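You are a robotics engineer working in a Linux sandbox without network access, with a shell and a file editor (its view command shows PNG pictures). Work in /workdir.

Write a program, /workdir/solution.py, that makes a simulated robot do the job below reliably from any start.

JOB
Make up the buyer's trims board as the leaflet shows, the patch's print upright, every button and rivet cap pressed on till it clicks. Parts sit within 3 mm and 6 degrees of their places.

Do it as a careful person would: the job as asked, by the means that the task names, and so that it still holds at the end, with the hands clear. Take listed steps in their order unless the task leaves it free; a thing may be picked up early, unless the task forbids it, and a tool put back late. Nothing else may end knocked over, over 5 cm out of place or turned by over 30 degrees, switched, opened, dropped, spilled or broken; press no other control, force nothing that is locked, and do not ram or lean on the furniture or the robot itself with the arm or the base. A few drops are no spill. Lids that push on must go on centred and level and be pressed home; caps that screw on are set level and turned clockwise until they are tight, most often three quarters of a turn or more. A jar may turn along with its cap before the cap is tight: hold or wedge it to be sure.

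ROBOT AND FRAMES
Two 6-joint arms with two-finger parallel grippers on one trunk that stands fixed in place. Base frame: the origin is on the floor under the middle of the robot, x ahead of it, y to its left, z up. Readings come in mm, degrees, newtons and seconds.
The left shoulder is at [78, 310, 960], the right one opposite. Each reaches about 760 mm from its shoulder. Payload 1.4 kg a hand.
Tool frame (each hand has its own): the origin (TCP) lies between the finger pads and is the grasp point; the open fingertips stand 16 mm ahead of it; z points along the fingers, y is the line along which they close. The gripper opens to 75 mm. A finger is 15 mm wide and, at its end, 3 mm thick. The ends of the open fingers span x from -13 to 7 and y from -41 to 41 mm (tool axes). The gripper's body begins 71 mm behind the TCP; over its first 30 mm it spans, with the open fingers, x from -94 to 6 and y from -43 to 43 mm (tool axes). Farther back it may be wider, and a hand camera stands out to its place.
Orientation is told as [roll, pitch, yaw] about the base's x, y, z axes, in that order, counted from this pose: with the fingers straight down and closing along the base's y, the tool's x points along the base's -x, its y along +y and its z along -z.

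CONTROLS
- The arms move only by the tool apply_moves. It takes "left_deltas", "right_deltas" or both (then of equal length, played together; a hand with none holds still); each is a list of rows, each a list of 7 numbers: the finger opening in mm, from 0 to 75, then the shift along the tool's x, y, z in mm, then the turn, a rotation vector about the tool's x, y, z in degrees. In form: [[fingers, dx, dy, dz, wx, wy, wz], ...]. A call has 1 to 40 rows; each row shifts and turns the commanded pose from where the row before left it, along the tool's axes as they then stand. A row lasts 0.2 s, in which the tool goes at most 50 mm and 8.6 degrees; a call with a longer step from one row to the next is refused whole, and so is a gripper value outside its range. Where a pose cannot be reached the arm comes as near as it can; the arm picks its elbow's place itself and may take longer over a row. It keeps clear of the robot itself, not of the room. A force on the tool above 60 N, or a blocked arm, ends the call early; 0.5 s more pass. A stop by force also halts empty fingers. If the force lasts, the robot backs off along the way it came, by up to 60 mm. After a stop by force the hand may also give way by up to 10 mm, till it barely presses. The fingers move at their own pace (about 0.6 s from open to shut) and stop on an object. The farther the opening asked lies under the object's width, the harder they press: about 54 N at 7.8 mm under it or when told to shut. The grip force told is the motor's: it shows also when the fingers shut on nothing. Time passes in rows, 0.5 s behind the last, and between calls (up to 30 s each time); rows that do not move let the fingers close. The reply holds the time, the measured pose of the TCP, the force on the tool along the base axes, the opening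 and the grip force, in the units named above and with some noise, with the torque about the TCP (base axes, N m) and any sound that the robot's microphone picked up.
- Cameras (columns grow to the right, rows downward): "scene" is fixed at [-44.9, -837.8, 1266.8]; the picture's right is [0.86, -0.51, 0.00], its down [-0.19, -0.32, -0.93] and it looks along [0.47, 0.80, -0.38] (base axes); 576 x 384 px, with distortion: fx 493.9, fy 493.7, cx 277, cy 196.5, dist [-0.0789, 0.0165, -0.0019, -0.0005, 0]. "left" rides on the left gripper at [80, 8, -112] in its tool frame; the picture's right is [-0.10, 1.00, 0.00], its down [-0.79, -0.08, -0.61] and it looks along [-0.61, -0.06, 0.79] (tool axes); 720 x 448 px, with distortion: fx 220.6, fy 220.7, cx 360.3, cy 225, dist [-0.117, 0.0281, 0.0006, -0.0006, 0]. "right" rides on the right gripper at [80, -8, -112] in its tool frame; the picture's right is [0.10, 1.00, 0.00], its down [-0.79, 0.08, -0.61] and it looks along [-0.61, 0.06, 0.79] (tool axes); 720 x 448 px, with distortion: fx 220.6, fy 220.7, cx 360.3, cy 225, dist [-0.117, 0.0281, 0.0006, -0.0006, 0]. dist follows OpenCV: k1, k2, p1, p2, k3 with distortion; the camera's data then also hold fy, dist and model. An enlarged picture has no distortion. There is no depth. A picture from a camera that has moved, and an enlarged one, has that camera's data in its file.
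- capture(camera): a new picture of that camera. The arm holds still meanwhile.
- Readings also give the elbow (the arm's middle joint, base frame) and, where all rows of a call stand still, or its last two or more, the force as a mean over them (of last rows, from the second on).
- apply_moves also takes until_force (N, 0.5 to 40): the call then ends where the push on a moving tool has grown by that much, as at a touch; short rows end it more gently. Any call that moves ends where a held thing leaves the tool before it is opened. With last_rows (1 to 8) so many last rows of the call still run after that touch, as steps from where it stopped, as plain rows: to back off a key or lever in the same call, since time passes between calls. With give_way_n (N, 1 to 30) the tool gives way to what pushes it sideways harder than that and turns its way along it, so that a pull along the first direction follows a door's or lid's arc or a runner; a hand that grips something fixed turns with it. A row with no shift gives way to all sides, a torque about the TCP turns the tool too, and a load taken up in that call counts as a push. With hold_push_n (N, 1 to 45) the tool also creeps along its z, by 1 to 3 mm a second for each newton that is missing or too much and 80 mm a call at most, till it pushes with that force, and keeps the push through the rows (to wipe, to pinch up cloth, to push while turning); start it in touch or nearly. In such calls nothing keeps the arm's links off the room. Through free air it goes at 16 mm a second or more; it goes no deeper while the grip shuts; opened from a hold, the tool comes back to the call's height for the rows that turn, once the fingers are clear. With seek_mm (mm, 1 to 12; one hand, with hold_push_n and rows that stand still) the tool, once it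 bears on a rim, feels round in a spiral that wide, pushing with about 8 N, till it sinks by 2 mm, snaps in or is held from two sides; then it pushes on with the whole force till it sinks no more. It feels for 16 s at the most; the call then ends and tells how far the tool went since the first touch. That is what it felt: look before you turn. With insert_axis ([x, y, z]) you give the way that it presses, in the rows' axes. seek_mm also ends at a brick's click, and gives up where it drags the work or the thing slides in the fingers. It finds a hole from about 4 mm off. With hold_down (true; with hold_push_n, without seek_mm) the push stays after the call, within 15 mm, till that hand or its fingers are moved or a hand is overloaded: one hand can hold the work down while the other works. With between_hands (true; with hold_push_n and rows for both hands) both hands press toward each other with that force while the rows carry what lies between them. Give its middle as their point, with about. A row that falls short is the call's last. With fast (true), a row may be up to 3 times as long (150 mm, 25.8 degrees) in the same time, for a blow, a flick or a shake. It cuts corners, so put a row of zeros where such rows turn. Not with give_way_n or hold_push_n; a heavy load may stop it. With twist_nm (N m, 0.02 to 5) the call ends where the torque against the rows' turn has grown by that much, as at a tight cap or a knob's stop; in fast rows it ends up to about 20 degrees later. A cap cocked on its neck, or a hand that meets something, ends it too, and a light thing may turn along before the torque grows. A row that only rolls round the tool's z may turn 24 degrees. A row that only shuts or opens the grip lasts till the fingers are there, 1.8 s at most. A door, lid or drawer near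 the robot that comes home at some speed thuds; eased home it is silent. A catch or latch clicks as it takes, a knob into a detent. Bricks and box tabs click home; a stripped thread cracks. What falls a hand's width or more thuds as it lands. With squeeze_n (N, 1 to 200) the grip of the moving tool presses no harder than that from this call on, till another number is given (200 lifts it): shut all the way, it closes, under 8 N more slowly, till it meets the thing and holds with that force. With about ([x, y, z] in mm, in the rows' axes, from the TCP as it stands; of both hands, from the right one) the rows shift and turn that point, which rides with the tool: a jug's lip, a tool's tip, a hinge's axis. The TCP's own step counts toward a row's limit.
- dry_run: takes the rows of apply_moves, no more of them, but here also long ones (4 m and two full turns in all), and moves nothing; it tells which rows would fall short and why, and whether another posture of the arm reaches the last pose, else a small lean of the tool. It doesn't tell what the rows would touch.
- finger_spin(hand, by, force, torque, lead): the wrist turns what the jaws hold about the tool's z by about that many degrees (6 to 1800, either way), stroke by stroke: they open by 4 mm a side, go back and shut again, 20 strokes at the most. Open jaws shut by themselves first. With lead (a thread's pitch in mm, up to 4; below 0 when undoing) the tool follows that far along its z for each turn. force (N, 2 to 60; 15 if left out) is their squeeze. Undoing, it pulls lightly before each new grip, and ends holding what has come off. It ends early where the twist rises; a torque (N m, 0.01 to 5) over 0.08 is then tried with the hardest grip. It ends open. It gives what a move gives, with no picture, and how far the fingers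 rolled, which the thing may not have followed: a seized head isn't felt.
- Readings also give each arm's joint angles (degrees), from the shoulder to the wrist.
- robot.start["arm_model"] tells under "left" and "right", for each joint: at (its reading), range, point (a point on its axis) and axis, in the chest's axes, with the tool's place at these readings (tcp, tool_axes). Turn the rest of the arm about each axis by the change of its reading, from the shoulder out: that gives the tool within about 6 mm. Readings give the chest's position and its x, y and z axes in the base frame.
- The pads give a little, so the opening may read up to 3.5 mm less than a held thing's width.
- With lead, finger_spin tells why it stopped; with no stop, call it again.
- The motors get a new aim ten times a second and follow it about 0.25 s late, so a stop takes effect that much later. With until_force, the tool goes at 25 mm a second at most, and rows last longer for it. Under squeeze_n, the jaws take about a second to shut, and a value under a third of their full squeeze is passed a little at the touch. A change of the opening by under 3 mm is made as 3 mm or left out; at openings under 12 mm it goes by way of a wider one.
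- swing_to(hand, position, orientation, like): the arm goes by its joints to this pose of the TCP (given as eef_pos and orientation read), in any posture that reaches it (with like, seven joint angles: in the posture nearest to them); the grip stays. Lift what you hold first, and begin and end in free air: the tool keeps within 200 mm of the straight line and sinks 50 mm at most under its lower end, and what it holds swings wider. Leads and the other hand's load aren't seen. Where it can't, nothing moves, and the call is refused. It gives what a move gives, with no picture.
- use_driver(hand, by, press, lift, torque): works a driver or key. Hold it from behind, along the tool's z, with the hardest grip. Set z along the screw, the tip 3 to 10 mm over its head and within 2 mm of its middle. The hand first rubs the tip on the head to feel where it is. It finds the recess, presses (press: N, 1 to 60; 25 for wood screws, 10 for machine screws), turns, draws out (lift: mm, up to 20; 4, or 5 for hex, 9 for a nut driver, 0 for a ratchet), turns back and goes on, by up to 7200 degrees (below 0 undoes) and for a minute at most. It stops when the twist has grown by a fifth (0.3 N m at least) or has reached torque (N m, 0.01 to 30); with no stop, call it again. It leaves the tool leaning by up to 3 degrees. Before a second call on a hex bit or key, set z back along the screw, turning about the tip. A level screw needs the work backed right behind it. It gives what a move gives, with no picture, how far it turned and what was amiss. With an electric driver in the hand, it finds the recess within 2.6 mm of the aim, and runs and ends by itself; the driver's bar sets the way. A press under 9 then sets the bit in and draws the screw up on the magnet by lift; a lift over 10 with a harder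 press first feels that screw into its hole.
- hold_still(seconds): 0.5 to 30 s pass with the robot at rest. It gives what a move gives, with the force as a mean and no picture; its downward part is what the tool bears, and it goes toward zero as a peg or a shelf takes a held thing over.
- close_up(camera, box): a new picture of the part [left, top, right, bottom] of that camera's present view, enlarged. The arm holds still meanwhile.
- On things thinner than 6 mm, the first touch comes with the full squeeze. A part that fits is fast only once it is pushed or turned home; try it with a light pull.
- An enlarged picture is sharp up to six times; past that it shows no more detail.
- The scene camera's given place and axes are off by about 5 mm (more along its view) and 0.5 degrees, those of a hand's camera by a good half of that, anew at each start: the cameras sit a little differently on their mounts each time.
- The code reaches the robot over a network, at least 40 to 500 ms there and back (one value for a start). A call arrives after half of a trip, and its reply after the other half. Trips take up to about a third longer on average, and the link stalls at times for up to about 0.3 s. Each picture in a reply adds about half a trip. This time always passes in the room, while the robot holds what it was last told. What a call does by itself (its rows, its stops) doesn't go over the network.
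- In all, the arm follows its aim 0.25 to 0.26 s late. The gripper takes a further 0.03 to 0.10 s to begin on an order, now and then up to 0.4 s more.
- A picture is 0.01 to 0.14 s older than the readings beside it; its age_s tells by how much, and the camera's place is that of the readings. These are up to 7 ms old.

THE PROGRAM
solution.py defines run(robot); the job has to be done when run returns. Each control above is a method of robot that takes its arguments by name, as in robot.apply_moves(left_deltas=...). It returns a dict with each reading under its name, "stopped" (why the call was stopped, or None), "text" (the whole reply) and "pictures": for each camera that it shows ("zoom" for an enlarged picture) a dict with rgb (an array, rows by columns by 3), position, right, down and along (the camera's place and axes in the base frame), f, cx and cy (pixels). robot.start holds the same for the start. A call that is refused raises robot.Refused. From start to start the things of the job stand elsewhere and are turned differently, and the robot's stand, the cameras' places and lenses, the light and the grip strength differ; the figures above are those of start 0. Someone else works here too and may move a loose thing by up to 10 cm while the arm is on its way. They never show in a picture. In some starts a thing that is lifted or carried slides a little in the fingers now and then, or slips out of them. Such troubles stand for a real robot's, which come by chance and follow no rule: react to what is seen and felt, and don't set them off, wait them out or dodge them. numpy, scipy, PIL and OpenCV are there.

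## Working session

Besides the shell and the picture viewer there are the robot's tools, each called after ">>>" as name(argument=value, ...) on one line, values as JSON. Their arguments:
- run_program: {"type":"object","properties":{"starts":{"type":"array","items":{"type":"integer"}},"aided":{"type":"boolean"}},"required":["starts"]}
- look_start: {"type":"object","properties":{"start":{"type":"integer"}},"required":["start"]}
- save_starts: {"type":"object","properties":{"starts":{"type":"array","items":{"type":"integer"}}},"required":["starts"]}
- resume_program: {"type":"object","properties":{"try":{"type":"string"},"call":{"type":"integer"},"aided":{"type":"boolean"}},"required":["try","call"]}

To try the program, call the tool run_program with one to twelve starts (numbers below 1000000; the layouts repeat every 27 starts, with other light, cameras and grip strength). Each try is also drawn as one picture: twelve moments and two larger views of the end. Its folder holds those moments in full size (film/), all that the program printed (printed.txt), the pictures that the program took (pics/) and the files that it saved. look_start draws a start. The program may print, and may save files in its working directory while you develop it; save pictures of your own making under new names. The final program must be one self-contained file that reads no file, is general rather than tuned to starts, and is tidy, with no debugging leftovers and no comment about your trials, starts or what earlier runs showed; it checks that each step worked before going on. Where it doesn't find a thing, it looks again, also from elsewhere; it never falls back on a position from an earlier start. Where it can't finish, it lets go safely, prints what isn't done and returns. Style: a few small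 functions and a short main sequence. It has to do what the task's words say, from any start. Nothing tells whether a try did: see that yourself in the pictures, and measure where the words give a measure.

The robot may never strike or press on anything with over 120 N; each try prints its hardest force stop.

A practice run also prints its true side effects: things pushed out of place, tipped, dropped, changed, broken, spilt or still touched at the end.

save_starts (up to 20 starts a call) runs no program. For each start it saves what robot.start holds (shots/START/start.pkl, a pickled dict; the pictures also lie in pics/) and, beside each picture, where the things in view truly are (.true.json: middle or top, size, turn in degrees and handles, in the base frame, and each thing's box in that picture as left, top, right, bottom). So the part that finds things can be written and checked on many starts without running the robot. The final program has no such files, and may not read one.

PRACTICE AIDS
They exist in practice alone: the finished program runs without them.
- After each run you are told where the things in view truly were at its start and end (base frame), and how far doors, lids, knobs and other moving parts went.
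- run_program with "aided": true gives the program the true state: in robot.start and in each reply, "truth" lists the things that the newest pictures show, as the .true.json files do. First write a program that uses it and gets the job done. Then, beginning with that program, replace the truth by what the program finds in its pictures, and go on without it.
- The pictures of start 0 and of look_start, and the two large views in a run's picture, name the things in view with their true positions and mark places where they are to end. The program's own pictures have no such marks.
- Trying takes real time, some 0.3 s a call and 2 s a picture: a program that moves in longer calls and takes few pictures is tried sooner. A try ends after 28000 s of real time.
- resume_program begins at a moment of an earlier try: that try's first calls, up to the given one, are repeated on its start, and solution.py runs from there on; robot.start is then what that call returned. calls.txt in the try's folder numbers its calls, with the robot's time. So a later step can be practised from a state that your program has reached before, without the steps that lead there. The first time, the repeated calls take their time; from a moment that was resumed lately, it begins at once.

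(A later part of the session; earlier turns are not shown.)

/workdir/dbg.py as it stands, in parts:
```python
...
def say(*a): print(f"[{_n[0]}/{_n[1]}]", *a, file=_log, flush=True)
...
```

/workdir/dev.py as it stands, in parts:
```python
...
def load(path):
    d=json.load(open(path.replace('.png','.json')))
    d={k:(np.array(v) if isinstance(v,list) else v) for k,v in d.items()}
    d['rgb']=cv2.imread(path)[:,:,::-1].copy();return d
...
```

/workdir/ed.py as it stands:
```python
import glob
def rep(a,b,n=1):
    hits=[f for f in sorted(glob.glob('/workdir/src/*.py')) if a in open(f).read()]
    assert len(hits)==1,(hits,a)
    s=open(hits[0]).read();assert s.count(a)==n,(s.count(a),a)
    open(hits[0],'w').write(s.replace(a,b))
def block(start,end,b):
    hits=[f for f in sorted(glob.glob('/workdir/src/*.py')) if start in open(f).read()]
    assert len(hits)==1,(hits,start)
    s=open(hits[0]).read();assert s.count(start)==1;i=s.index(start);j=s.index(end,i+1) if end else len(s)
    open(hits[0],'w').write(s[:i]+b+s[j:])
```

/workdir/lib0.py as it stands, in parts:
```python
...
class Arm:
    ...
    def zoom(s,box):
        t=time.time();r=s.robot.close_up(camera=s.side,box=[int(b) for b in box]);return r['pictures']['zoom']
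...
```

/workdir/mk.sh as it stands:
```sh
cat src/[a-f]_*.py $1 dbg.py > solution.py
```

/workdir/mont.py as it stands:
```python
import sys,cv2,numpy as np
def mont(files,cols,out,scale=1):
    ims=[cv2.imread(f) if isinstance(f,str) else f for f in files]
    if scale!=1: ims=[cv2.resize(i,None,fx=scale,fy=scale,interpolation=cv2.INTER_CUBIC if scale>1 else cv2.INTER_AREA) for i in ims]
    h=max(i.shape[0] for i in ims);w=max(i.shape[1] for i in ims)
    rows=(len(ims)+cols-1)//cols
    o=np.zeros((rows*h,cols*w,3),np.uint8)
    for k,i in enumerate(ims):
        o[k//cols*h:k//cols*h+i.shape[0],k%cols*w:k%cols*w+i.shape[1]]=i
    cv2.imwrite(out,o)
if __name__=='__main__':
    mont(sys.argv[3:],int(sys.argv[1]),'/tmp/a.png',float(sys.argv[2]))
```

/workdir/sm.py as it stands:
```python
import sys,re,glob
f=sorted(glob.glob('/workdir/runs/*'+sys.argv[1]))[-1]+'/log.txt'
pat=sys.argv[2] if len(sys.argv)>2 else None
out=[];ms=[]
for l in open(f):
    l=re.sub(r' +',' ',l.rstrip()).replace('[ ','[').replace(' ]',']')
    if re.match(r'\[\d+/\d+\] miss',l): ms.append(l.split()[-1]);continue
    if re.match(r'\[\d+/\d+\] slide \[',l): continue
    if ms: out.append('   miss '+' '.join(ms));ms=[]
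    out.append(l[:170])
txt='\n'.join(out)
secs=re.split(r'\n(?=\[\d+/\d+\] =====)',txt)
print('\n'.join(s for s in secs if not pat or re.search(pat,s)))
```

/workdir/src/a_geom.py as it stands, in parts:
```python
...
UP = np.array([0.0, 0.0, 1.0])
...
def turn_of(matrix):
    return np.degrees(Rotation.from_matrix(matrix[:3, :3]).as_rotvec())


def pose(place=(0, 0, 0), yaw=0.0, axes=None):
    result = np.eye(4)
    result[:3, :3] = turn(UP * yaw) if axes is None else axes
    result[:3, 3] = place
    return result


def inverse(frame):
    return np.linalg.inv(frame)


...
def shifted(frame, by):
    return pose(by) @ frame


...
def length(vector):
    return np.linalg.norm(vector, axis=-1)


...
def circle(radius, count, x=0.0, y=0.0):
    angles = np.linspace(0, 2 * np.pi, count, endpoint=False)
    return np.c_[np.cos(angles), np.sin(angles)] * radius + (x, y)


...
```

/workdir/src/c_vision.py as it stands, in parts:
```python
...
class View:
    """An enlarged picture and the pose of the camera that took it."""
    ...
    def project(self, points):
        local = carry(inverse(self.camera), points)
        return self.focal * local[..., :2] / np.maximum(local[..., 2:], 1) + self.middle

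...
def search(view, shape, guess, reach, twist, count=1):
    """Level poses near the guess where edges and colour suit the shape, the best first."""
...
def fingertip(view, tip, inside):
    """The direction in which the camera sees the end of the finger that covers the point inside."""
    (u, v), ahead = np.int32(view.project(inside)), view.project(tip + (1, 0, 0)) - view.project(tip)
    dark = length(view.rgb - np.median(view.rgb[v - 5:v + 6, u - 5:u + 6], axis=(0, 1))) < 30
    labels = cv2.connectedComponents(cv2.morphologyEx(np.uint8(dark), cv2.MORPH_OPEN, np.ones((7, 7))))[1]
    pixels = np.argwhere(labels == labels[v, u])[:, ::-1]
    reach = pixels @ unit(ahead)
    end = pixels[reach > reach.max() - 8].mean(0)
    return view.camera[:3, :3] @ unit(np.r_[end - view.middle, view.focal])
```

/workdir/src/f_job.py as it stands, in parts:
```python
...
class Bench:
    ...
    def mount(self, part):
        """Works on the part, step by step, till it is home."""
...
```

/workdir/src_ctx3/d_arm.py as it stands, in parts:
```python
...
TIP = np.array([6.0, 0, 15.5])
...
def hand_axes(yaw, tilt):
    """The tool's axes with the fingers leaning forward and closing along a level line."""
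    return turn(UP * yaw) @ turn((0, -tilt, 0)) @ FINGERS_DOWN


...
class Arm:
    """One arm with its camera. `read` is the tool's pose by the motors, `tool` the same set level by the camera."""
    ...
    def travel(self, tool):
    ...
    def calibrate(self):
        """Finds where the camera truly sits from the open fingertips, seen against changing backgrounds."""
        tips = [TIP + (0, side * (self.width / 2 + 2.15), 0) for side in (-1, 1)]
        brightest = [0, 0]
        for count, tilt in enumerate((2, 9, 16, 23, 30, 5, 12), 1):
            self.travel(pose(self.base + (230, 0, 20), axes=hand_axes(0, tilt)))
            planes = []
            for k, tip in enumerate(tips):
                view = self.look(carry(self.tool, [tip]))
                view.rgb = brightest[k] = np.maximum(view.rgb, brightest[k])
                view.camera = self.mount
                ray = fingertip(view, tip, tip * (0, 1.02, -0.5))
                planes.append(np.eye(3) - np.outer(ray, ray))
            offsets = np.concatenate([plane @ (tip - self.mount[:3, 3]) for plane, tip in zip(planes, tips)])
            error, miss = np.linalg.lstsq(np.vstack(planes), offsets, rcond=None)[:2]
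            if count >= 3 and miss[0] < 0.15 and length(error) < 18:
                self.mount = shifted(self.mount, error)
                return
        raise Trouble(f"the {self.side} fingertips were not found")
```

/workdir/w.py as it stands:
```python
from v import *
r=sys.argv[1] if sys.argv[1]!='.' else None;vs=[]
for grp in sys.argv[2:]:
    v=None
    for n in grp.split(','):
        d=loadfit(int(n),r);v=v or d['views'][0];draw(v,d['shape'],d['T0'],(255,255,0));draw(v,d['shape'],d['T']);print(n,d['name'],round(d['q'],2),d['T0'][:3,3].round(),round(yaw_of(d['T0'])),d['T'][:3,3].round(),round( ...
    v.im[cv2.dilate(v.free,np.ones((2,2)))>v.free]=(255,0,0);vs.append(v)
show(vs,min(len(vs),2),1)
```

```bash
cd /workdir; python3 - <<'E'
from v import *
ims=[]
for s in (5,11,20):
    fs=sorted(glob.glob(f'/workdir/runs/035_start{s}/pics/*zoom.png'))
    for k in (0,1):
        a=[cv2.imread(f) for f in fs[k::2]]
        ims+= [a[0][::-1,::-1],a[4][::-1,::-1],np.max(a,0)[::-1,::-1]]
mont(ims,6,'/tmp/a.png',.4)
E
```

```text
(no output)
```

View /tmp/a.png

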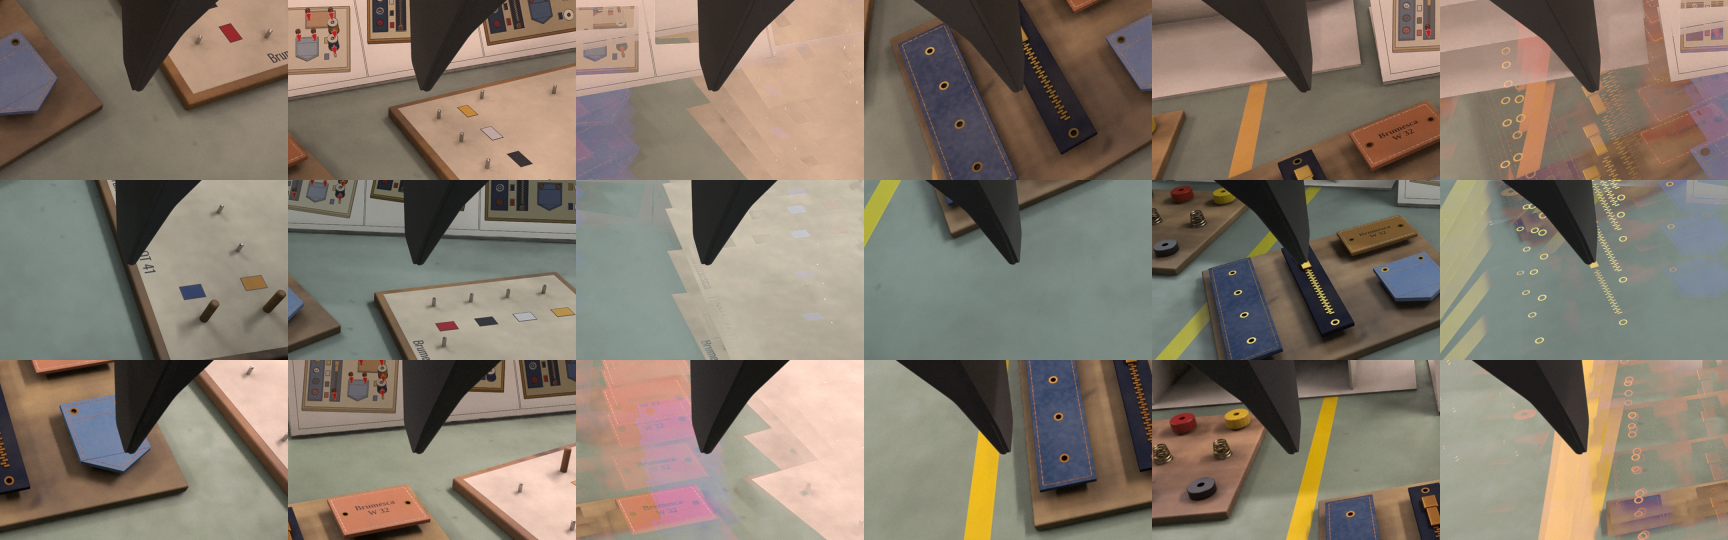

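```bash
cd /workdir && ls runs/035_start5/pics | head -8; cat runs/035_start5/pics/$(ls runs/035_start5/pics | grep zoom.json | head -1) | tr -d ' \n' | cut -c1-700; echo; head -5 runs/035_start5/calls.txt | cut -c1-300
```

```text
000_left.json
000_left.png
000_right.json
000_right.png
000_scene.json
000_scene.png
003_zoom.json
003_zoom.png
{"position":[208.4,307.1,1087.5],"right":[0.0966,0.9952,0.0128],"down":[0.7646,-0.0824,0.6392],"along":[0.6373,-0.052,-0.7689],"f":1268.1,"cx":715.4,"cy":363.7,"age_s":0.046}

1 1.3 s swing_to
2 2.1 s apply_moves
3 2.2 s close_up
4 2.4 s close_up
5 3.3 s swing_to
```

```bash
cd /workdir && cat > t13.py <<'E'
from v import *
exec(open('src/d_arm.py').read())
class R: start=pickle.load(open('shots/0/start.pkl','rb'))
import json
A=[Arm(R,'left'),Arm(R,'right')]
def pics(r):
    for f in sorted(glob.glob(r+'/pics/0[0-4]?_zoom.png')):
        j=json.load(open(f[:-3]+'json'));j['rgb']=cv2.imread(f)[:,:,::-1];yield j
if __name__=='__main__':
  for r in sorted(glob.glob('runs/03[135]_*')):
    P=[p for p in pics(r)];s=r[5:]
    for arm in A:
        ps=[p for p in P if p['f']>1100 and abs(p['position'][1]-arm.base[1])<15 and abs(p['cx']-360)>200][:6]
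        if len(ps)<6: continue
        tips=[TIP+(0,side*(74.9/2+2.15),0) for side in (-1,1)];planes=[]
        for k,tip in enumerate(tips):
            vs=[View(p,arm.mount) for p in ps[k::2]];v=vs[0];v.rgb=np.max([x.rgb for x in vs],0)
            ray=fingertip(v,tip,tip*(0,1.02,-.5));planes.append(np.eye(3)-np.outer(ray,ray))
        off=np.concatenate([p@(t-arm.mount[:3,3]) for p,t in zip(planes,tips)])
        e,m=np.linalg.lstsq(np.vstack(planes),off,rcond=None)[:2];res=off-np.vstack(planes)@e
        s+=f'  {e.round(1)} res {res[0]*1.2:.2f}'
    print(s)
E
python3 t13.py
```

```text
031_start19  [-5.4  1.1 -0.3] res 2.46  [ 1.9  0.9 -5.2] res -0.06
031_start7  [-0.2  1.9  7.6] res 0.11  [-4.3  0.3  1.4] res -0.18
033_start12  [ 2.  -0.9 -0.5] res 0.04  [-5.4  1.3  3.7] res -0.33
033_start18  [ 2.7  0.9 -1.9] res 0.08  [-0.5  0.1  2. ] res -0.18
033_start7  [-0.2  1.9  7.6] res 0.11  [-4.3  0.3  1.4] res -0.18
033_start9  [ 4.7  0.7 -1.1] res -0.19  [1.1 0.9 2.9] res -0.02
035_start1  [1.  3.4 1.1] res 0.20  [-3.1  1.2  0.2] res -0.26
035_start10  [ 2.5 -1.5 -0.3] res -0.09  [ 1.7 -0.9 -0.4] res -0.07
035_start11  [ 5.5 -1.3  1.4] res -3.22
035_start13  [ 1.5  1.1 -0.7] res 0.06  [0.4 0.4 1.7] res 0.10
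035_start15  [-0.4 -0.4 -2.3] res -0.13  [1.5 4.7 0.4] res -0.05
035_start16  [-1.2  1.2  3.2] res -0.01  [-0.2 -0.8  0.9] res -0.09
035_start17  [4.1 0.2 0.9] res 0.07  [-3.1  0.2  1.4] res -0.16
035_start2  [ 1.3 -3.3  4.3] res 0.00  [ 2.5 -1.  -0.3] res -0.21
035_start20  [ 0.9 -1.9 -1.8] res -0.45
035_start5  [ 0.3  0.2 -1.2] res 0.27
035_start6  [ 1.9  2.  -1.4] res -0.02  [ 0.6  0.2 -0.3] res -0.14
035_start8  [-0.3 -0.  -0.1] res 0.09  [ 3.  0. -3.] res -0.03
```

```bash
cd /workdir && cat > /tmp/x.py <<'E'
from t13 import *
out=[]
for r in ('runs/035_start11','runs/031_start19'):
    arm=A[0];ps=[p for p in pics(r) if p['f']>1100 and abs(p['position'][1]-arm.base[1])<15 and abs(p['cx']-360)>200];print(len(ps))
    tips=[TIP+(0,side*(74.9/2+2.15),0) for side in (-1,1)]
    for k,tip in enumerate(tips):
      for n in (3,7):
        vs=[View(p,arm.mount) for p in ps[k::2][:n]];v=vs[0];v.rgb=np.max([x.rgb for x in vs],0)
        ray=fingertip(v,tip,tip*(0,1.02,-.5));im=np.uint8(v.rgb)
        cv2.circle(im,np.int32(v.project(arm.mount[:3,3]+100*ray)).tolist(),4,(255,0,0),-1);cv2.circle(im,np.int32(v.project(tip*(0,1.02,-.5))).tolist(),4,(0,255,0),-1)
        out.append(im[::-1,::-1,::-1])
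mont(out,4,'/tmp/a.png',.55)
E
PYTHONPATH=. python3 /tmp/x.py
```

```text
Traceback (most recent call last):
  File "/tmp/x.py", line 1, in <module>
    from t13 import *
  File "/workdir/t13.py", line 1, in <module>
    from v import *
  File "/workdir/v.py", line 2, in <module>
    exec(''.join(open(f).read() for f in sorted(glob.glob('/workdir/src/[a-c]_*.py'))))
    ~~~~^^^^^^^^^^^^^^^^^^^^^^^^^^^^^^^^^^^^^^^^^^^^^^^^^^^^^^^^^^^^^^^^^^^^^^^^^^^^^^^
  File "<string>", line 12, in <module>
ModuleNotFoundError: No module named 'cv2'
```

View /tmp/a.png

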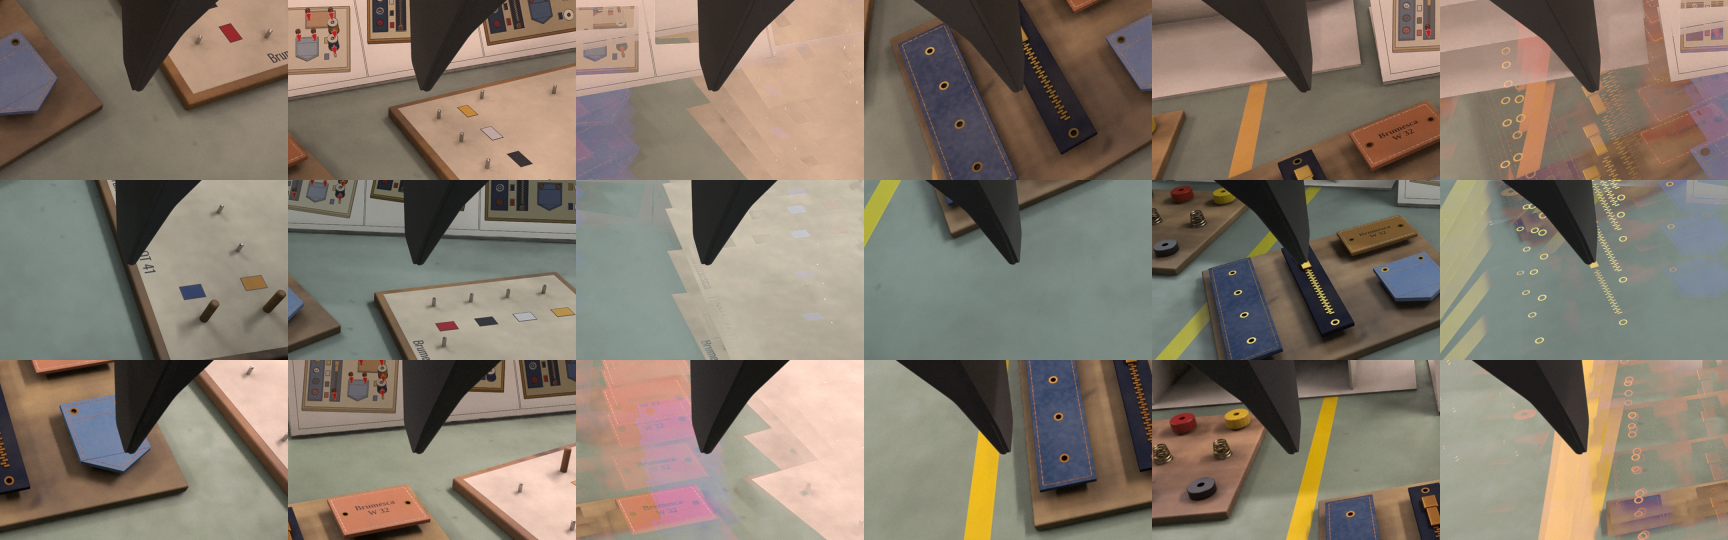

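```bash
cd /workdir && python3 - < /tmp/x.py
```

```text
14
8
```

View /tmp/a.png

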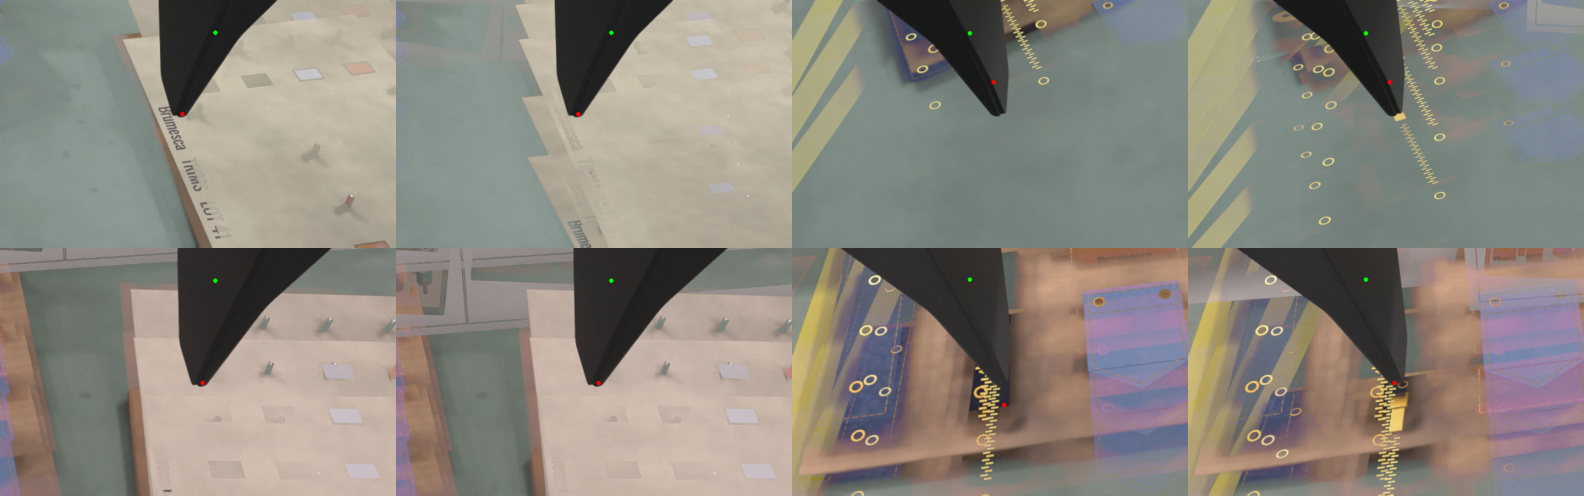

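```bash
cd /workdir && python3 - <<'E'
from ed import *
rep('''    dark = length(view.rgb - np.median(view.rgb[v - 5:v + 6, u - 5:u + 6], axis=(0, 1))) < 30
''','''    grey = view.rgb.max(-1)
    dark = grey < 0.75 * grey[v - 10:v + 11, u - 10:u + 11].max() + 0.25 * np.median(grey)
''')
rep('''        brightest = [0, 0]
        for count, tilt in enumerate((2, 9, 16, 23, 30, 5, 12), 1):
            self.travel(pose(self.base + (230, 0, 20), axes=hand_axes(0, tilt)))
''','''        brightest, errors = [0, 0], []
        for yaw, tilt in zip((0, 14, -14, 7, -7, 25, -25, 35, -35), (2, 9, 16, 23, 30, 5, 12, 20, 27)):
            self.travel(pose(self.base + (230, 0, 20), axes=hand_axes(yaw, tilt)))
''')
rep('''            if count >= 3 and miss[0] < 0.15 and length(error) < 18:
''','''            errors.append(error)
            say('calib', error, miss)
            if len(errors) > 3 and np.ptp(errors[-3:], axis=0).max() < 0.7 and miss[0] < 2 and length(error) < 18:
''')
E
python3 t13.py; for s in 1 16; do python3 sm.py 035_start$s 'patch|work sample' | cut -c1-130 | head -14; done; N=2 python3 b.py 035_start1 035_start16; cat b.py
```

```text
031_start19  [-5.4  1.1 -0.3] res 2.45  [ 1.9  0.9 -5.2] res -0.02
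031_start7  [-0.1  1.9  7.5] res 0.10  [-4.3  0.3  1.4] res -0.18
033_start12  [ 2.  -0.9 -0.6] res -0.00  [-5.4  1.3  3.8] res -0.33
033_start18  [ 2.7  0.9 -1.9] res 0.08  [-0.6  0.1  2.1] res -0.17
033_start7  [-0.1  1.9  7.5] res 0.10  [-4.3  0.3  1.4] res -0.18
033_start9  [ 4.7  0.7 -1. ] res -0.19  [1.  0.9 2.9] res 0.01
035_start1  [0.9 3.4 1.2] res 0.19  [-3.4  1.1  0.6] res -0.22
035_start10  [ 2.6 -1.4 -0.5] res -0.10  [ 1.7 -1.  -0.5] res -0.05
035_start11  [ 3.4 -1.  -1.6] res 0.14
035_start13  [ 1.5  1.1 -0.8] res 0.03  [0.4 0.3 1.7] res 0.11
035_start15  [-0.4 -0.4 -2.3] res -0.15  [1.5 4.6 0.4] res -0.04
035_start16  [-1.1  1.2  3.1] res -0.01  [-0.2 -0.8  0.9] res -0.10
035_start17  [4.  0.3 0.9] res 0.05  [-3.1  0.2  1.5] res -0.15
035_start2  [ 1.3 -3.3  4.3] res -0.01  [ 2.5 -1.  -0.5] res -0.20
035_start20  [-1.1 -2.8  0.5] res 0.11
035_start5  [ 0.3  0.2 -1.2] res 0.25
035_start6  [ 1.8  2.  -1.3] res -0.05  [ 0.5  0.2 -0.4] res -0.10
035_start8  [-0.3 -0.  -0.1] res 0.07  [ 3.  -0.  -3.1] res 0.00
[38/124] ===== patch [55. 55.]
[38/124] ===== work sample rest 1049
[39/129] way [0. 0. 0.]
[39/129] (trouble) neither arm reaches there
[39/129] TROUBLE neither arm reaches there
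[44/138] hunted [0.47 -2.48 0.19] -83 0
[44/138] ===== work sample rest 1053
[45/142] way [0. 0. 0.]
[45/142] (trouble) neither arm reaches there
[45/142] TROUBLE neither arm reaches there
[50/151] hunted [0.61 -2.46 -0.08] -83 0
[50/151] ===== work sample rest 1053
[51/155] way [0. 0. 0.]
[51/155] (trouble) neither arm reaches there
[37/125] ===== patch [55. 55.]
[37/125] ===== work sample rest 1041
[38/130] way [0. 0. 0.]
[38/130] (trouble) neither arm reaches there
[38/130] TROUBLE neither arm reaches there
[51/143] hunted [-59.3 -5.57 44.14] -95 5
[51/143] (trouble) neither arm reaches there
[51/143] TROUBLE neither arm reaches there
[64/156] hunted [0.43 0.01 1.01] -95 5
[64/156] (trouble) neither arm reaches there
[64/156] TROUBLE neither arm reaches there
[69/165] hunted [57.3 3.4 -42.88] -96 0
[69/165] (trouble) neither arm reaches there
[69/165] TROUBLE neither arm reaches there
from v import *
out=[]
for r in sys.argv[1:]:
  for f in sorted(glob.glob(rundir(r)+'/bare*.pkl'))[:int(os.environ.get('N',9))]:
    d=pickle.load(open(f,'rb'));im=d['rgb'].copy();m=im.copy();m[~d['bare']]=m[~d['bare']]*0.4+np.array([150,0,0]);m[abs(d['gap'])<3]=(255,255,0)
    for x in (im,m): out.append(cv2.resize(x.transpose(1,0,2)[::-1,::-1,::-1],None,fx=2.5,fy=2.5,interpolation=cv2.INTER_NEAREST))
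mont(out,4,'/tmp/a.png')
```

View /tmp/a.png

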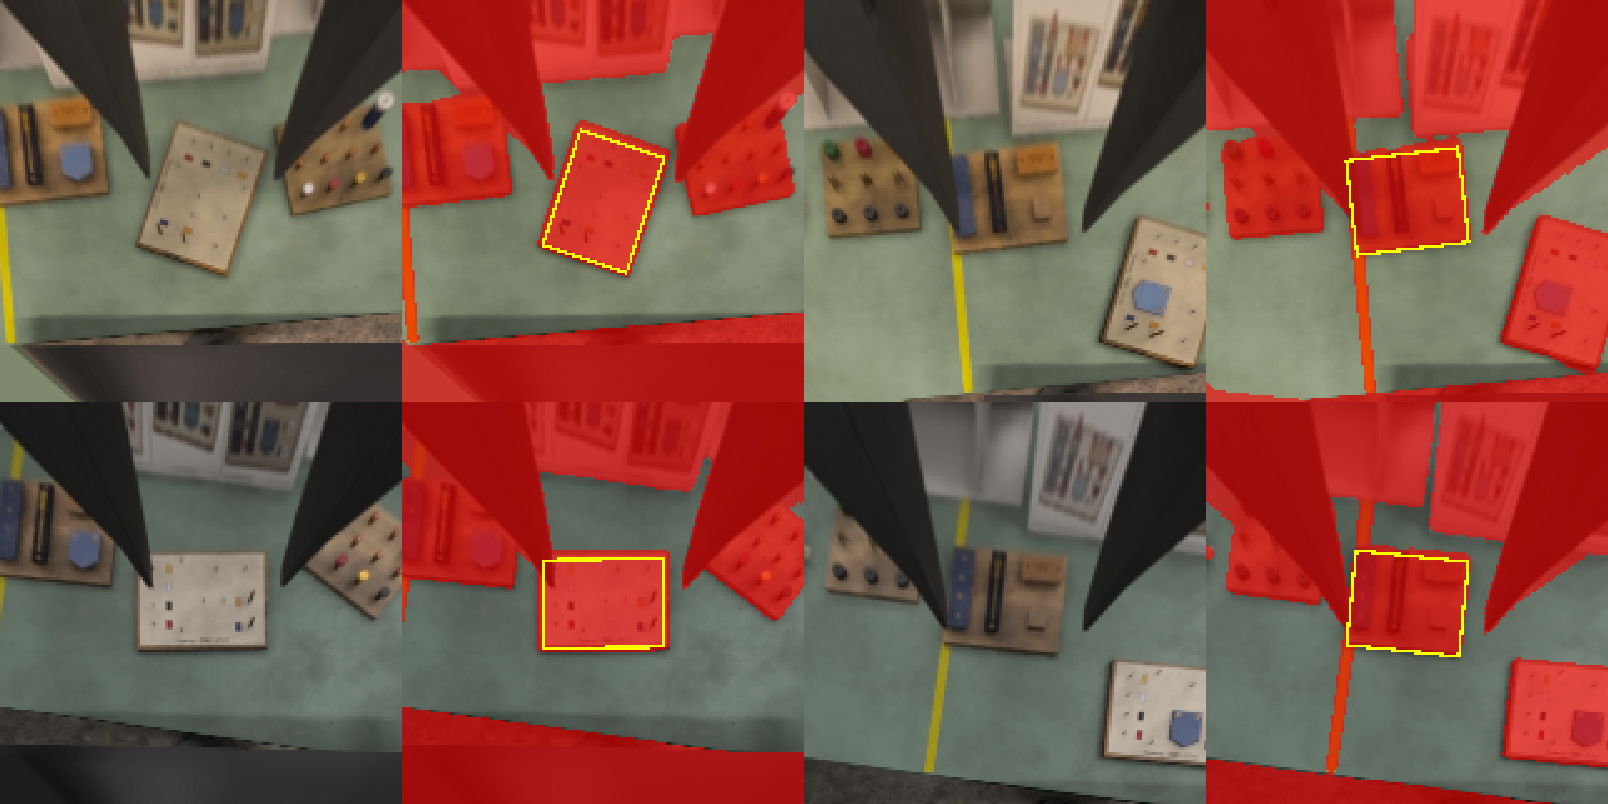

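```bash
cd /workdir && python3 sm.py 035_start13 'patch' | grep -v '(trouble)' | cut -c1-150 | head -48
```

```text
[43/132] ===== patch [55. 55.]
[44/137] spot [256.58 -134. 746.01] -160 11.072860371489755 1422
[44/137] grip left yaw 180 tilt 10 1.2
   miss 1.17 0.31 1.08 0.43
[49/152] gripped [0.14 0.69 0.05] 49.2
[49/162] grip right yaw 180 tilt 10 0.4
   miss 2.16 0.48 6.44 4.92 6.94 7.22 6.06 7.06 6.45 7.33
[60/189] TROUBLE the right hand does not come to rest where it should
[66/205] hunted [11.77 7.87 -27.41] -159 1
[66/205] grip left yaw 0 tilt 10 0.4
[67/213] TEXT apply_moves left hand out of reach, approached as far as the arm can: row 6 (row 6: the arm would meet the robot's body; short by 8.0 mm
   miss 10.2
[68/215] TEXT apply_moves left hand out of reach, approached as far as the arm can: row 1 (row 1: the arm would meet the robot's body; short by 10.0 m
   miss 10.21
[69/217] TEXT apply_moves left hand out of reach, approached as far as the arm can: row 1 (row 1: the arm would meet the robot's body; short by 9.0 mm
   miss 10.21
[70/219] TEXT apply_moves left hand out of reach, approached as far as the arm can: row 1 (row 1: the arm would meet the robot's body; short by 13.0 m
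   miss 10.2
[71/221] TEXT apply_moves left hand out of reach, approached as far as the arm can: row 1 (row 1: the arm would meet the robot's body; short by 14.0 m
   miss 10.21
[72/223] TEXT apply_moves left hand out of reach, approached as far as the arm can: row 1 (row 1: the arm would meet the robot's body; short by 14.0 m
   miss 10.21
[73/225] TEXT apply_moves left hand out of reach, approached as far as the arm can: row 1 (row 1: the arm would meet the robot's body; short by 14.0 m
   miss 10.21
[74/227] TEXT apply_moves left hand out of reach, approached as far as the arm can: row 1 (row 1: the arm would meet the robot's body; short by 15.0 m
   miss 10.21
[75/228] TROUBLE the left hand does not come to rest where it should
[75/229] TEXT apply_moves left hand out of reach, approached as far as the arm can: row 17 (row 17: joint 4 at its end (1 is at the shoulder); short b
[81/241] hunted [-1.35 1.81 0.04] -159 1
[81/241] grip left yaw 0 tilt 10 0.4
[82/249] TEXT apply_moves left hand out of reach, approached as far as the arm can: row 6 (row 6: the arm would meet the robot's body; short by 11.0 m
   miss 13.84
[84/255] TEXT apply_moves left hand out of reach, approached as far as the arm can: row 3 (row 3: the arm would meet the robot's body; short by 8.0 mm
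   miss 9.62
[85/257] TEXT apply_moves left hand out of reach, approached as far as the arm can: row 1 (row 1: the arm would meet the robot's body; short by 12.0 m
   miss 9.62
[86/259] TEXT apply_moves left hand out of reach, approached as far as the arm can: row 1 (row 1: the arm would meet the robot's body; short by 13.0 m
   miss 9.62
[87/261] TEXT apply_moves left hand out of reach, approached as far as the arm can: row 1 (row 1: the arm would meet the robot's body; short by 13.0 m
   miss 9.61
[88/263] TEXT apply_moves left hand out of reach, approached as far as the arm can: row 1 (row 1: the arm would meet the robot's body; short by 9.0 mm
   miss 9.6
[89/265] TEXT apply_moves left hand out of reach, approached as far as the arm can: row 1 (row 1: the arm would meet the robot's body; short by 10.0 m
   miss 9.6
[90/267] TEXT apply_moves left hand out of reach, approached as far as the arm can: row 1 (row 1: the arm would meet the robot's body; short by 10.0 m
   miss 9.61
[91/268] TROUBLE the left hand does not come to rest where it should
[91/269] TEXT apply_moves left hand out of reach, approached as far as the arm can: row 19 (row 19: joint 4 at its end (1 is at the shoulder); short b
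```

```bash
cd /workdir && python3 sm.py 035_start6 'TROUBLE' | grep -v '(trouble)' | cut -c1-150 | head -40; echo; python3 sm.py 035_start10 'button' | grep -v '(trouble)' | cut -c1-150 | head -64
```

```text
[41/125] ===== patch [55. 55.]
[41/125] grip left yaw 180 tilt 25 11.8
   miss 6.14 2.61 0.84 1.07 0.51
[48/142] gripped [-0.84 1.52 -0.28] 49.1
[50/147] held q0.93 [-0.03 -0.21 0.45] [-0. -0.2 -0.3] 49.1
[50/148] TEXT apply_moves left hand out of reach, approached as far as the arm can: row 3 (row 3: the arm would meet the robot's body; short by 6.0 mm
   miss 24.78
[51/150] TEXT apply_moves left hand out of reach, approached as far as the arm can: row 1 (row 1: the arm would meet the robot's body; short by 7.0 mm
   miss 17.27
[53/151] TROUBLE the left arm cannot reach there
[56/159] held q0.91 [-0.02 0.06 -0.04] [-0. 0. 0.] 49.1
[56/159] TROUBLE the left arm cannot reach there
[60/167] spot [273.91 -47.57 745.68] 80 17.04325458284636 954
[64/184] hunted [12.6 6.05 -2.71] 79 1
[64/184] grip right yaw 0 tilt 10 0.5
   miss 1.96 1.01 1.31 1.3 1.48 1.24
[71/203] gripped [0.48 0.01 0.64] 49.1
[73/208] held q0.91 [-0.12 -0.13 0.96] [0. 0.1 -0.1] 49.1
   miss 6.16 6.71 4.56 5.26 4.68 5.18 5.25 5.42
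[81/224] TROUBLE the right hand does not come to rest where it should
[83/232] spot [282.27 -46.58 744.22] 60 8.550085589297382 504
[87/248] hunted [4.11 -6.17 1.79] 59 0
[87/248] grip left yaw 180 tilt 10 0.2
   miss 6.48 6.38 6.24 5.97 5.72
[93/266] TEXT apply_moves left hand out of reach, approached as far as the arm can: row 6 (row 6: the arm would meet the robot's body; short by 9.0 mm
   miss 4.31
[94/268] TEXT apply_moves left hand out of reach, approached as far as the arm can: row 4 (row 4: the arm would meet the robot's body; short by 9.0 mm
   miss 18.08 8.43
[97/275] TROUBLE the left hand does not come to rest where it should
[102/288] hunted [1.86 3.44 -0.51] 59 0
[102/288] grip right yaw 0 tilt 10 0.5
[103/294] TEXT apply_moves stopped in row 14 (right hand): the force on the tool passed its limit at 66 N (the readings are from after the stop); the 
[103/294] TROUBLE the right arm stopped in row 14 (right hand): the force on the tool passed its limit at 66 N (the readings are from after the stop);
[108/309] hunted [-1.25 0.44 -0.18] 59 0
[108/309] grip left yaw 180 tilt 10 0.2
   miss 4.09 3.36 2.0 0.35 1.57 1.36 1.15
[116/332] gripped [0.22 -0.67 0.37] 49.1
[118/337] held q0.90 [-0.64 -0.18 0.37] [0.2 -0. -0.2] 49.1
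   miss 0.66
[121/342] held q0.94 [0.17 -0.02 0.15] [0. -0.1 0.] 49.1

[100/276] ===== gold button [-94. 60.]
[100/276] grip right yaw 0 tilt 30 13.6
   miss 0.74 1.14 0.58
[104/291] gripped [-1.35 0.3 -0.4] 17.5
[107/296] held q0.92 [0.03 0. -0.19] 17.5
   miss 3.77 1.84 1.59 0.92
[113/307] held q0.91 [0. 0.03 -0.02] 17.5
[113/307] lowered [-0.92 -0.04 1.2] 0
[113/308] push 4 [-0.2 -0.8 7.8] [485.6 96.2 782.5]
[113/309] push 9 [-2.4 -2.5 10.4] [484.8 95.8 781.2]
[113/310] push 15 [-2.5 -3.3 16.9] [483. 95.2 779.1]
[115/316] seat [-1.41 0.54 0.66]
[115/317] grip left yaw 0 tilt 15 0.4
   miss 0.83
[117/327] push 5 [-0.1 -1.6 10.1] [494.1 92.6 788.6]
[117/328] push 10 [0.8 -0.9 13.8] [493.8 92.3 787.5]
[117/329] push 16 [1. -1.4 19.] [493.4 92.5 786.3]
[117/330] push 24 [-0.3 0.2 26.5] [490.7 93.2 783.6]
[117/331] TEXT apply_moves heard: snap
[117/331] push 33 [1.6 -1.2 32.8] [487.8 94.1 776.6]
[117/334] ===== silver button [-94. 24.]
[117/334] grip right yaw 0 tilt 25 11.4
   miss 0.7 0.75
[120/347] gripped [-1.21 -0.42 -0.08] 17.5
[122/352] held q0.92 [-1.1 0.01 0.58] 17.5
   miss 3.81 0.31
[126/359] held q0.92 [-0.04 -0.01 0.02] 17.5
[126/359] lowered [-0.73 -0.38 1.34] 0
[126/360] push 4 [-2.9 -3.6 6.2] [452.6 107.8 782.1]
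[126/361] push 9 [0.7 0. 12.3] [452. 107.3 780.9]
[126/362] push 15 [0. 1.6 16.5] [450.7 107.2 779.6]
[128/368] seat [-0.72 0.25 0.91]
[128/369] grip left yaw 0 tilt 10 0.1
   miss 0.56
[130/379] push 5 [-0.3 0.4 7.3] [462.5 101.7 788.3]
[130/380] push 10 [-1.6 0. 12.6] [462.2 101.5 787.3]
[130/381] push 16 [-1.7 -0.3 19.9] [461.7 101.7 786.3]
[130/382] push 24 [-1.5 -0.3 25.3] [460.3 101.9 783.8]
[130/383] TEXT apply_moves heard: snap
[130/383] push 33 [0.1 -0.8 32.7] [456.9 103.5 777.3]
[130/386] ===== black button [-94. -12.]
[130/386] grip right yaw 0 tilt 25 6.8
   miss 0.98 0.37
[133/399] gripped [-0.33 0.26 -0.07] 17.5
[135/404] held q0.86 [-0.08 0. -0.22] 17.5
   miss 2.86 2.06 3.23 2.96 3.19 0.64
[143/419] held q0.73 [5.01 0.19 -3.47] 17.5
[143/419] lowered [-5.38 1.7 -2.23] 0
   miss 0.59
[146/424] held q0.76 [0.48 0.06 -0.33] 17.5
[146/424] lowered [0.73 -0.47 0.46] 0
[146/425] push 4 [0.5 -0.5 4.9] [413.2 111.2 782.7]
[146/426] push 9 [-1.4 -2.2 7.7] [412.6 110.6 781.]
[146/427] push 15 [0.8 0.8 16.8] [410.9 110.8 780.]
[149/433] seat [9.02 -3.24 -0.27]
[149/434] grip left yaw 0 tilt 10 0.1
   miss 1.37 0.41 0.35
[156/453] gripped [-1.14 0.29 -1.4] 17.5
[159/458] held q0.60 [-0.07 -1.18 -1.4] 17.9
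   miss 39.26 39.3 90.8
[178/481] TROUBLE the left arm found no way: it found no way there; nothing moved
[178/483] TROUBLE the left arm found no way: it found no way there; nothing moved
[178/484] TROUBLE the left arm found no way: it found no way there; nothing moved
[178/485] TROUBLE the left arm found no way: it found no way there; nothing moved
```

```bash
cd /workdir && grep -E '^\[(5[2-9]|60)/' runs/035_start13/log.txt | cut -c1-100 | head -9; grep -E 'stopped in' runs/035_start13/log.txt | grep TEXT | cut -c1-330; echo; grep -E '^\[(7[4-9]|8[89]|9[0-3])/' runs/035_start6/log.txt | cut -c1-100|head -14; grep -m1 'meet the' runs/035_start6/log.txt; python3 w.py 035_start13 57 58; cp /tmp/a.png /tmp/b.png; python3 w.py 035_start6 50 78 91 103
```

```text
[52/173]   miss [-0.79  0.02  1.02] 0.48
[53/175]   miss [-1.36  0.45 -7.67] 6.44
[54/177]   miss [-1.58 -0.3  -5.73] 4.92
[55/179]   miss [-2.38  0.19 -8.18] 6.94
[56/181]   miss [-0.26  0.   -8.66] 7.22
[57/183]   miss [-0.85 -0.95 -7.24] 6.06
[58/185]   miss [-0.93 -0.43 -8.21] 7.06
[59/187]   miss [-0.5   0.16 -7.74] 6.45
[60/189]   miss [ 2.4  -0.67 -8.65] 7.33
[192/539] TEXT apply_moves stopped in row 13 (left hand): the force on the tool passed its limit at 74 N (the readings are from after the stop); the commanded pose is now the measured one
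[194/550] TEXT apply_moves stopped in row 13 (left hand): the force on the tool passed its limit at 71 N (the readings are from after the stop); the commanded pose is now the measured one
[196/561] TEXT apply_moves stopped in row 13 (left hand): the force on the tool passed its limit at 74 N (the readings are from after the stop); the commanded pose is now the measured one

[74/210]   miss [ 3.45  1.04 -9.37] 6.16
[75/212]   miss [ -2.28  -1.93 -11.28] 6.71
[76/214]   miss [ 1.03  1.99 -7.64] 4.56
[77/216]   miss [-2.34  0.06 -9.13] 5.26
[78/218]   miss [-2.07  1.52 -7.41] 4.68
[79/220]   miss [-1.86  0.04 -9.4 ] 5.18
[89/257]   miss [17.57 -2.63  6.73] 6.48
[90/259]   miss [16.46 -2.28  7.01] 6.38
[91/261]   miss [16.42 -1.49  6.7 ] 6.24
[92/263]   miss [16.35 -1.31  6.84] 5.97
[93/265]   miss [14.03 -0.98  7.  ] 5.72
[93/266] TEXT apply_moves left hand out of reach, approached as far as the arm can: row 6 (row 6: th
[50/148] TEXT apply_moves left hand out of reach, approached as far as the arm can: row 3 (row 3: the arm would meet the robot's body; short by 6.0 mm and 1.0 degrees)
57 patch 0.97 [ 263. -125.  742.] -159 [ 263. -125.  742.] -159 0.5
58 patch 0.97 [ 263. -125.  742.] -159 [ 263. -125.  742.] -159 0.5
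50 patch 0.93 [251. 141. 825.] 153 [251. 142. 825.] 152 8.6
78 trims board 0.98 [327. 157. 760.] 148 [327. 158. 760.] 148 0.0
91 patch 0.99 [276. -61. 734.] 62 [276. -62. 735.] 62 5.9
103 patch 1.0 [289. -44. 741.] 59 [288. -46. 741.] 59 1.2
```

View /workdir/runs/035_start13/film.png

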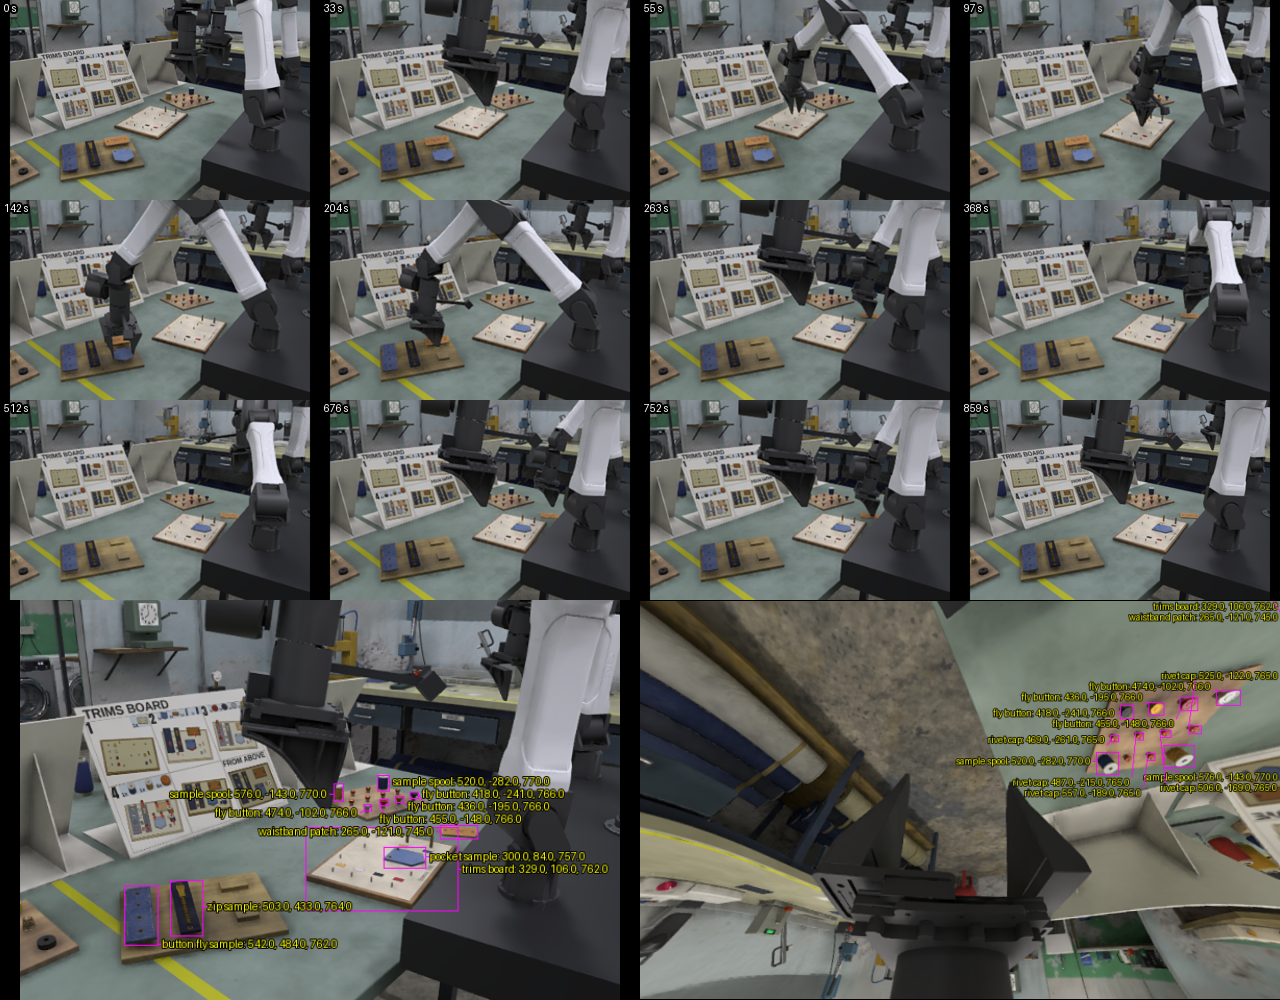

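View /tmp/a.png

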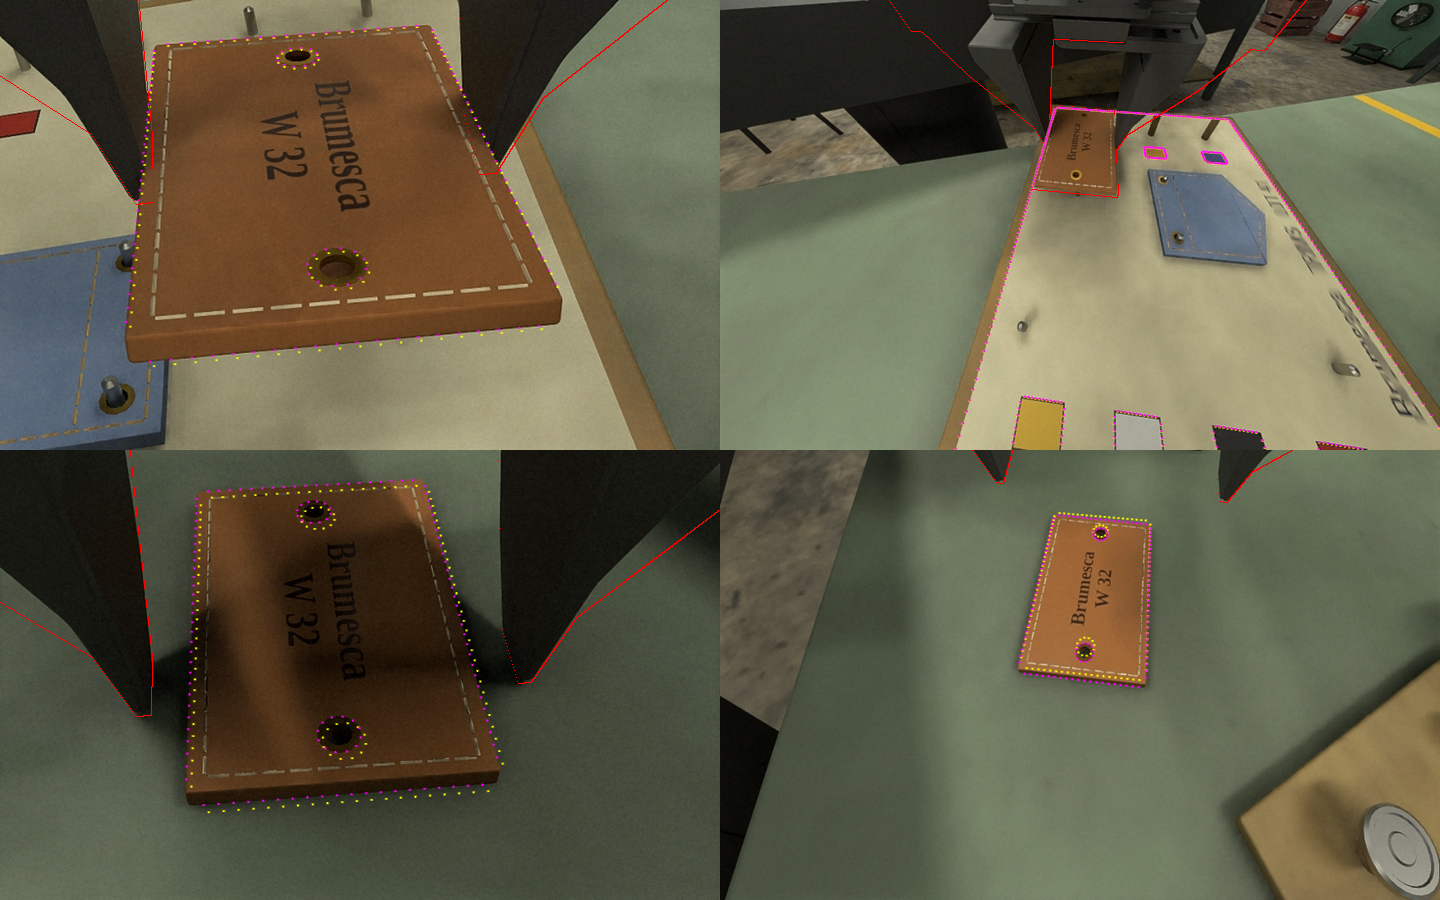

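```bash
cd /workdir && cat > mainD.py <<'E'
import re
def run(robot):
    arm = Arm(robot, "left")
    def probe(T, d):
        rows=[];cur=arm.aim
        for k in range(-1,39):
            nxt=shifted(T,np.array(d)*max(k,0)+UP*150*(k<0));st=inverse(cur)@nxt;cur=nxt
            rows.append(np.r_[75,st[:3,3],turn_of(st)].tolist())
        t=robot.dry_run(left_deltas=rows)["text"]
        m=re.search(r"row (\d+)[^;|]{0,30}robot's body",t)
        return (T[:3,3]+np.array(d)*(int(m[1])-2) if m else None),t
    for tilt in (0,20,40):
        out=[]
        for yaw in range(-160,61,20):
            p,t=probe(pose((370,-20,765),axes=hand_axes(yaw,tilt)),(-6,0,0));out.append((yaw,None if p is None else int(p[0])))
        say(tilt,out)
    say(t[:700])
    for y in (-50,100,500,600,700):
        say('y',y,probe(pose((370,y,765),axes=hand_axes(0,15)),(-6,0,0))[0])
    say('z',probe(pose((100,20,1000),axes=hand_axes(-80,5)),(0,0,-4))[0])
    for x in (120,130,140,150,160,170,180): say('zx',x,probe(pose((x,20,960),axes=hand_axes(-80,5)),(0,0,-4))[0])
E
sh mk.sh mainD.py
```

```text
(no output)
```

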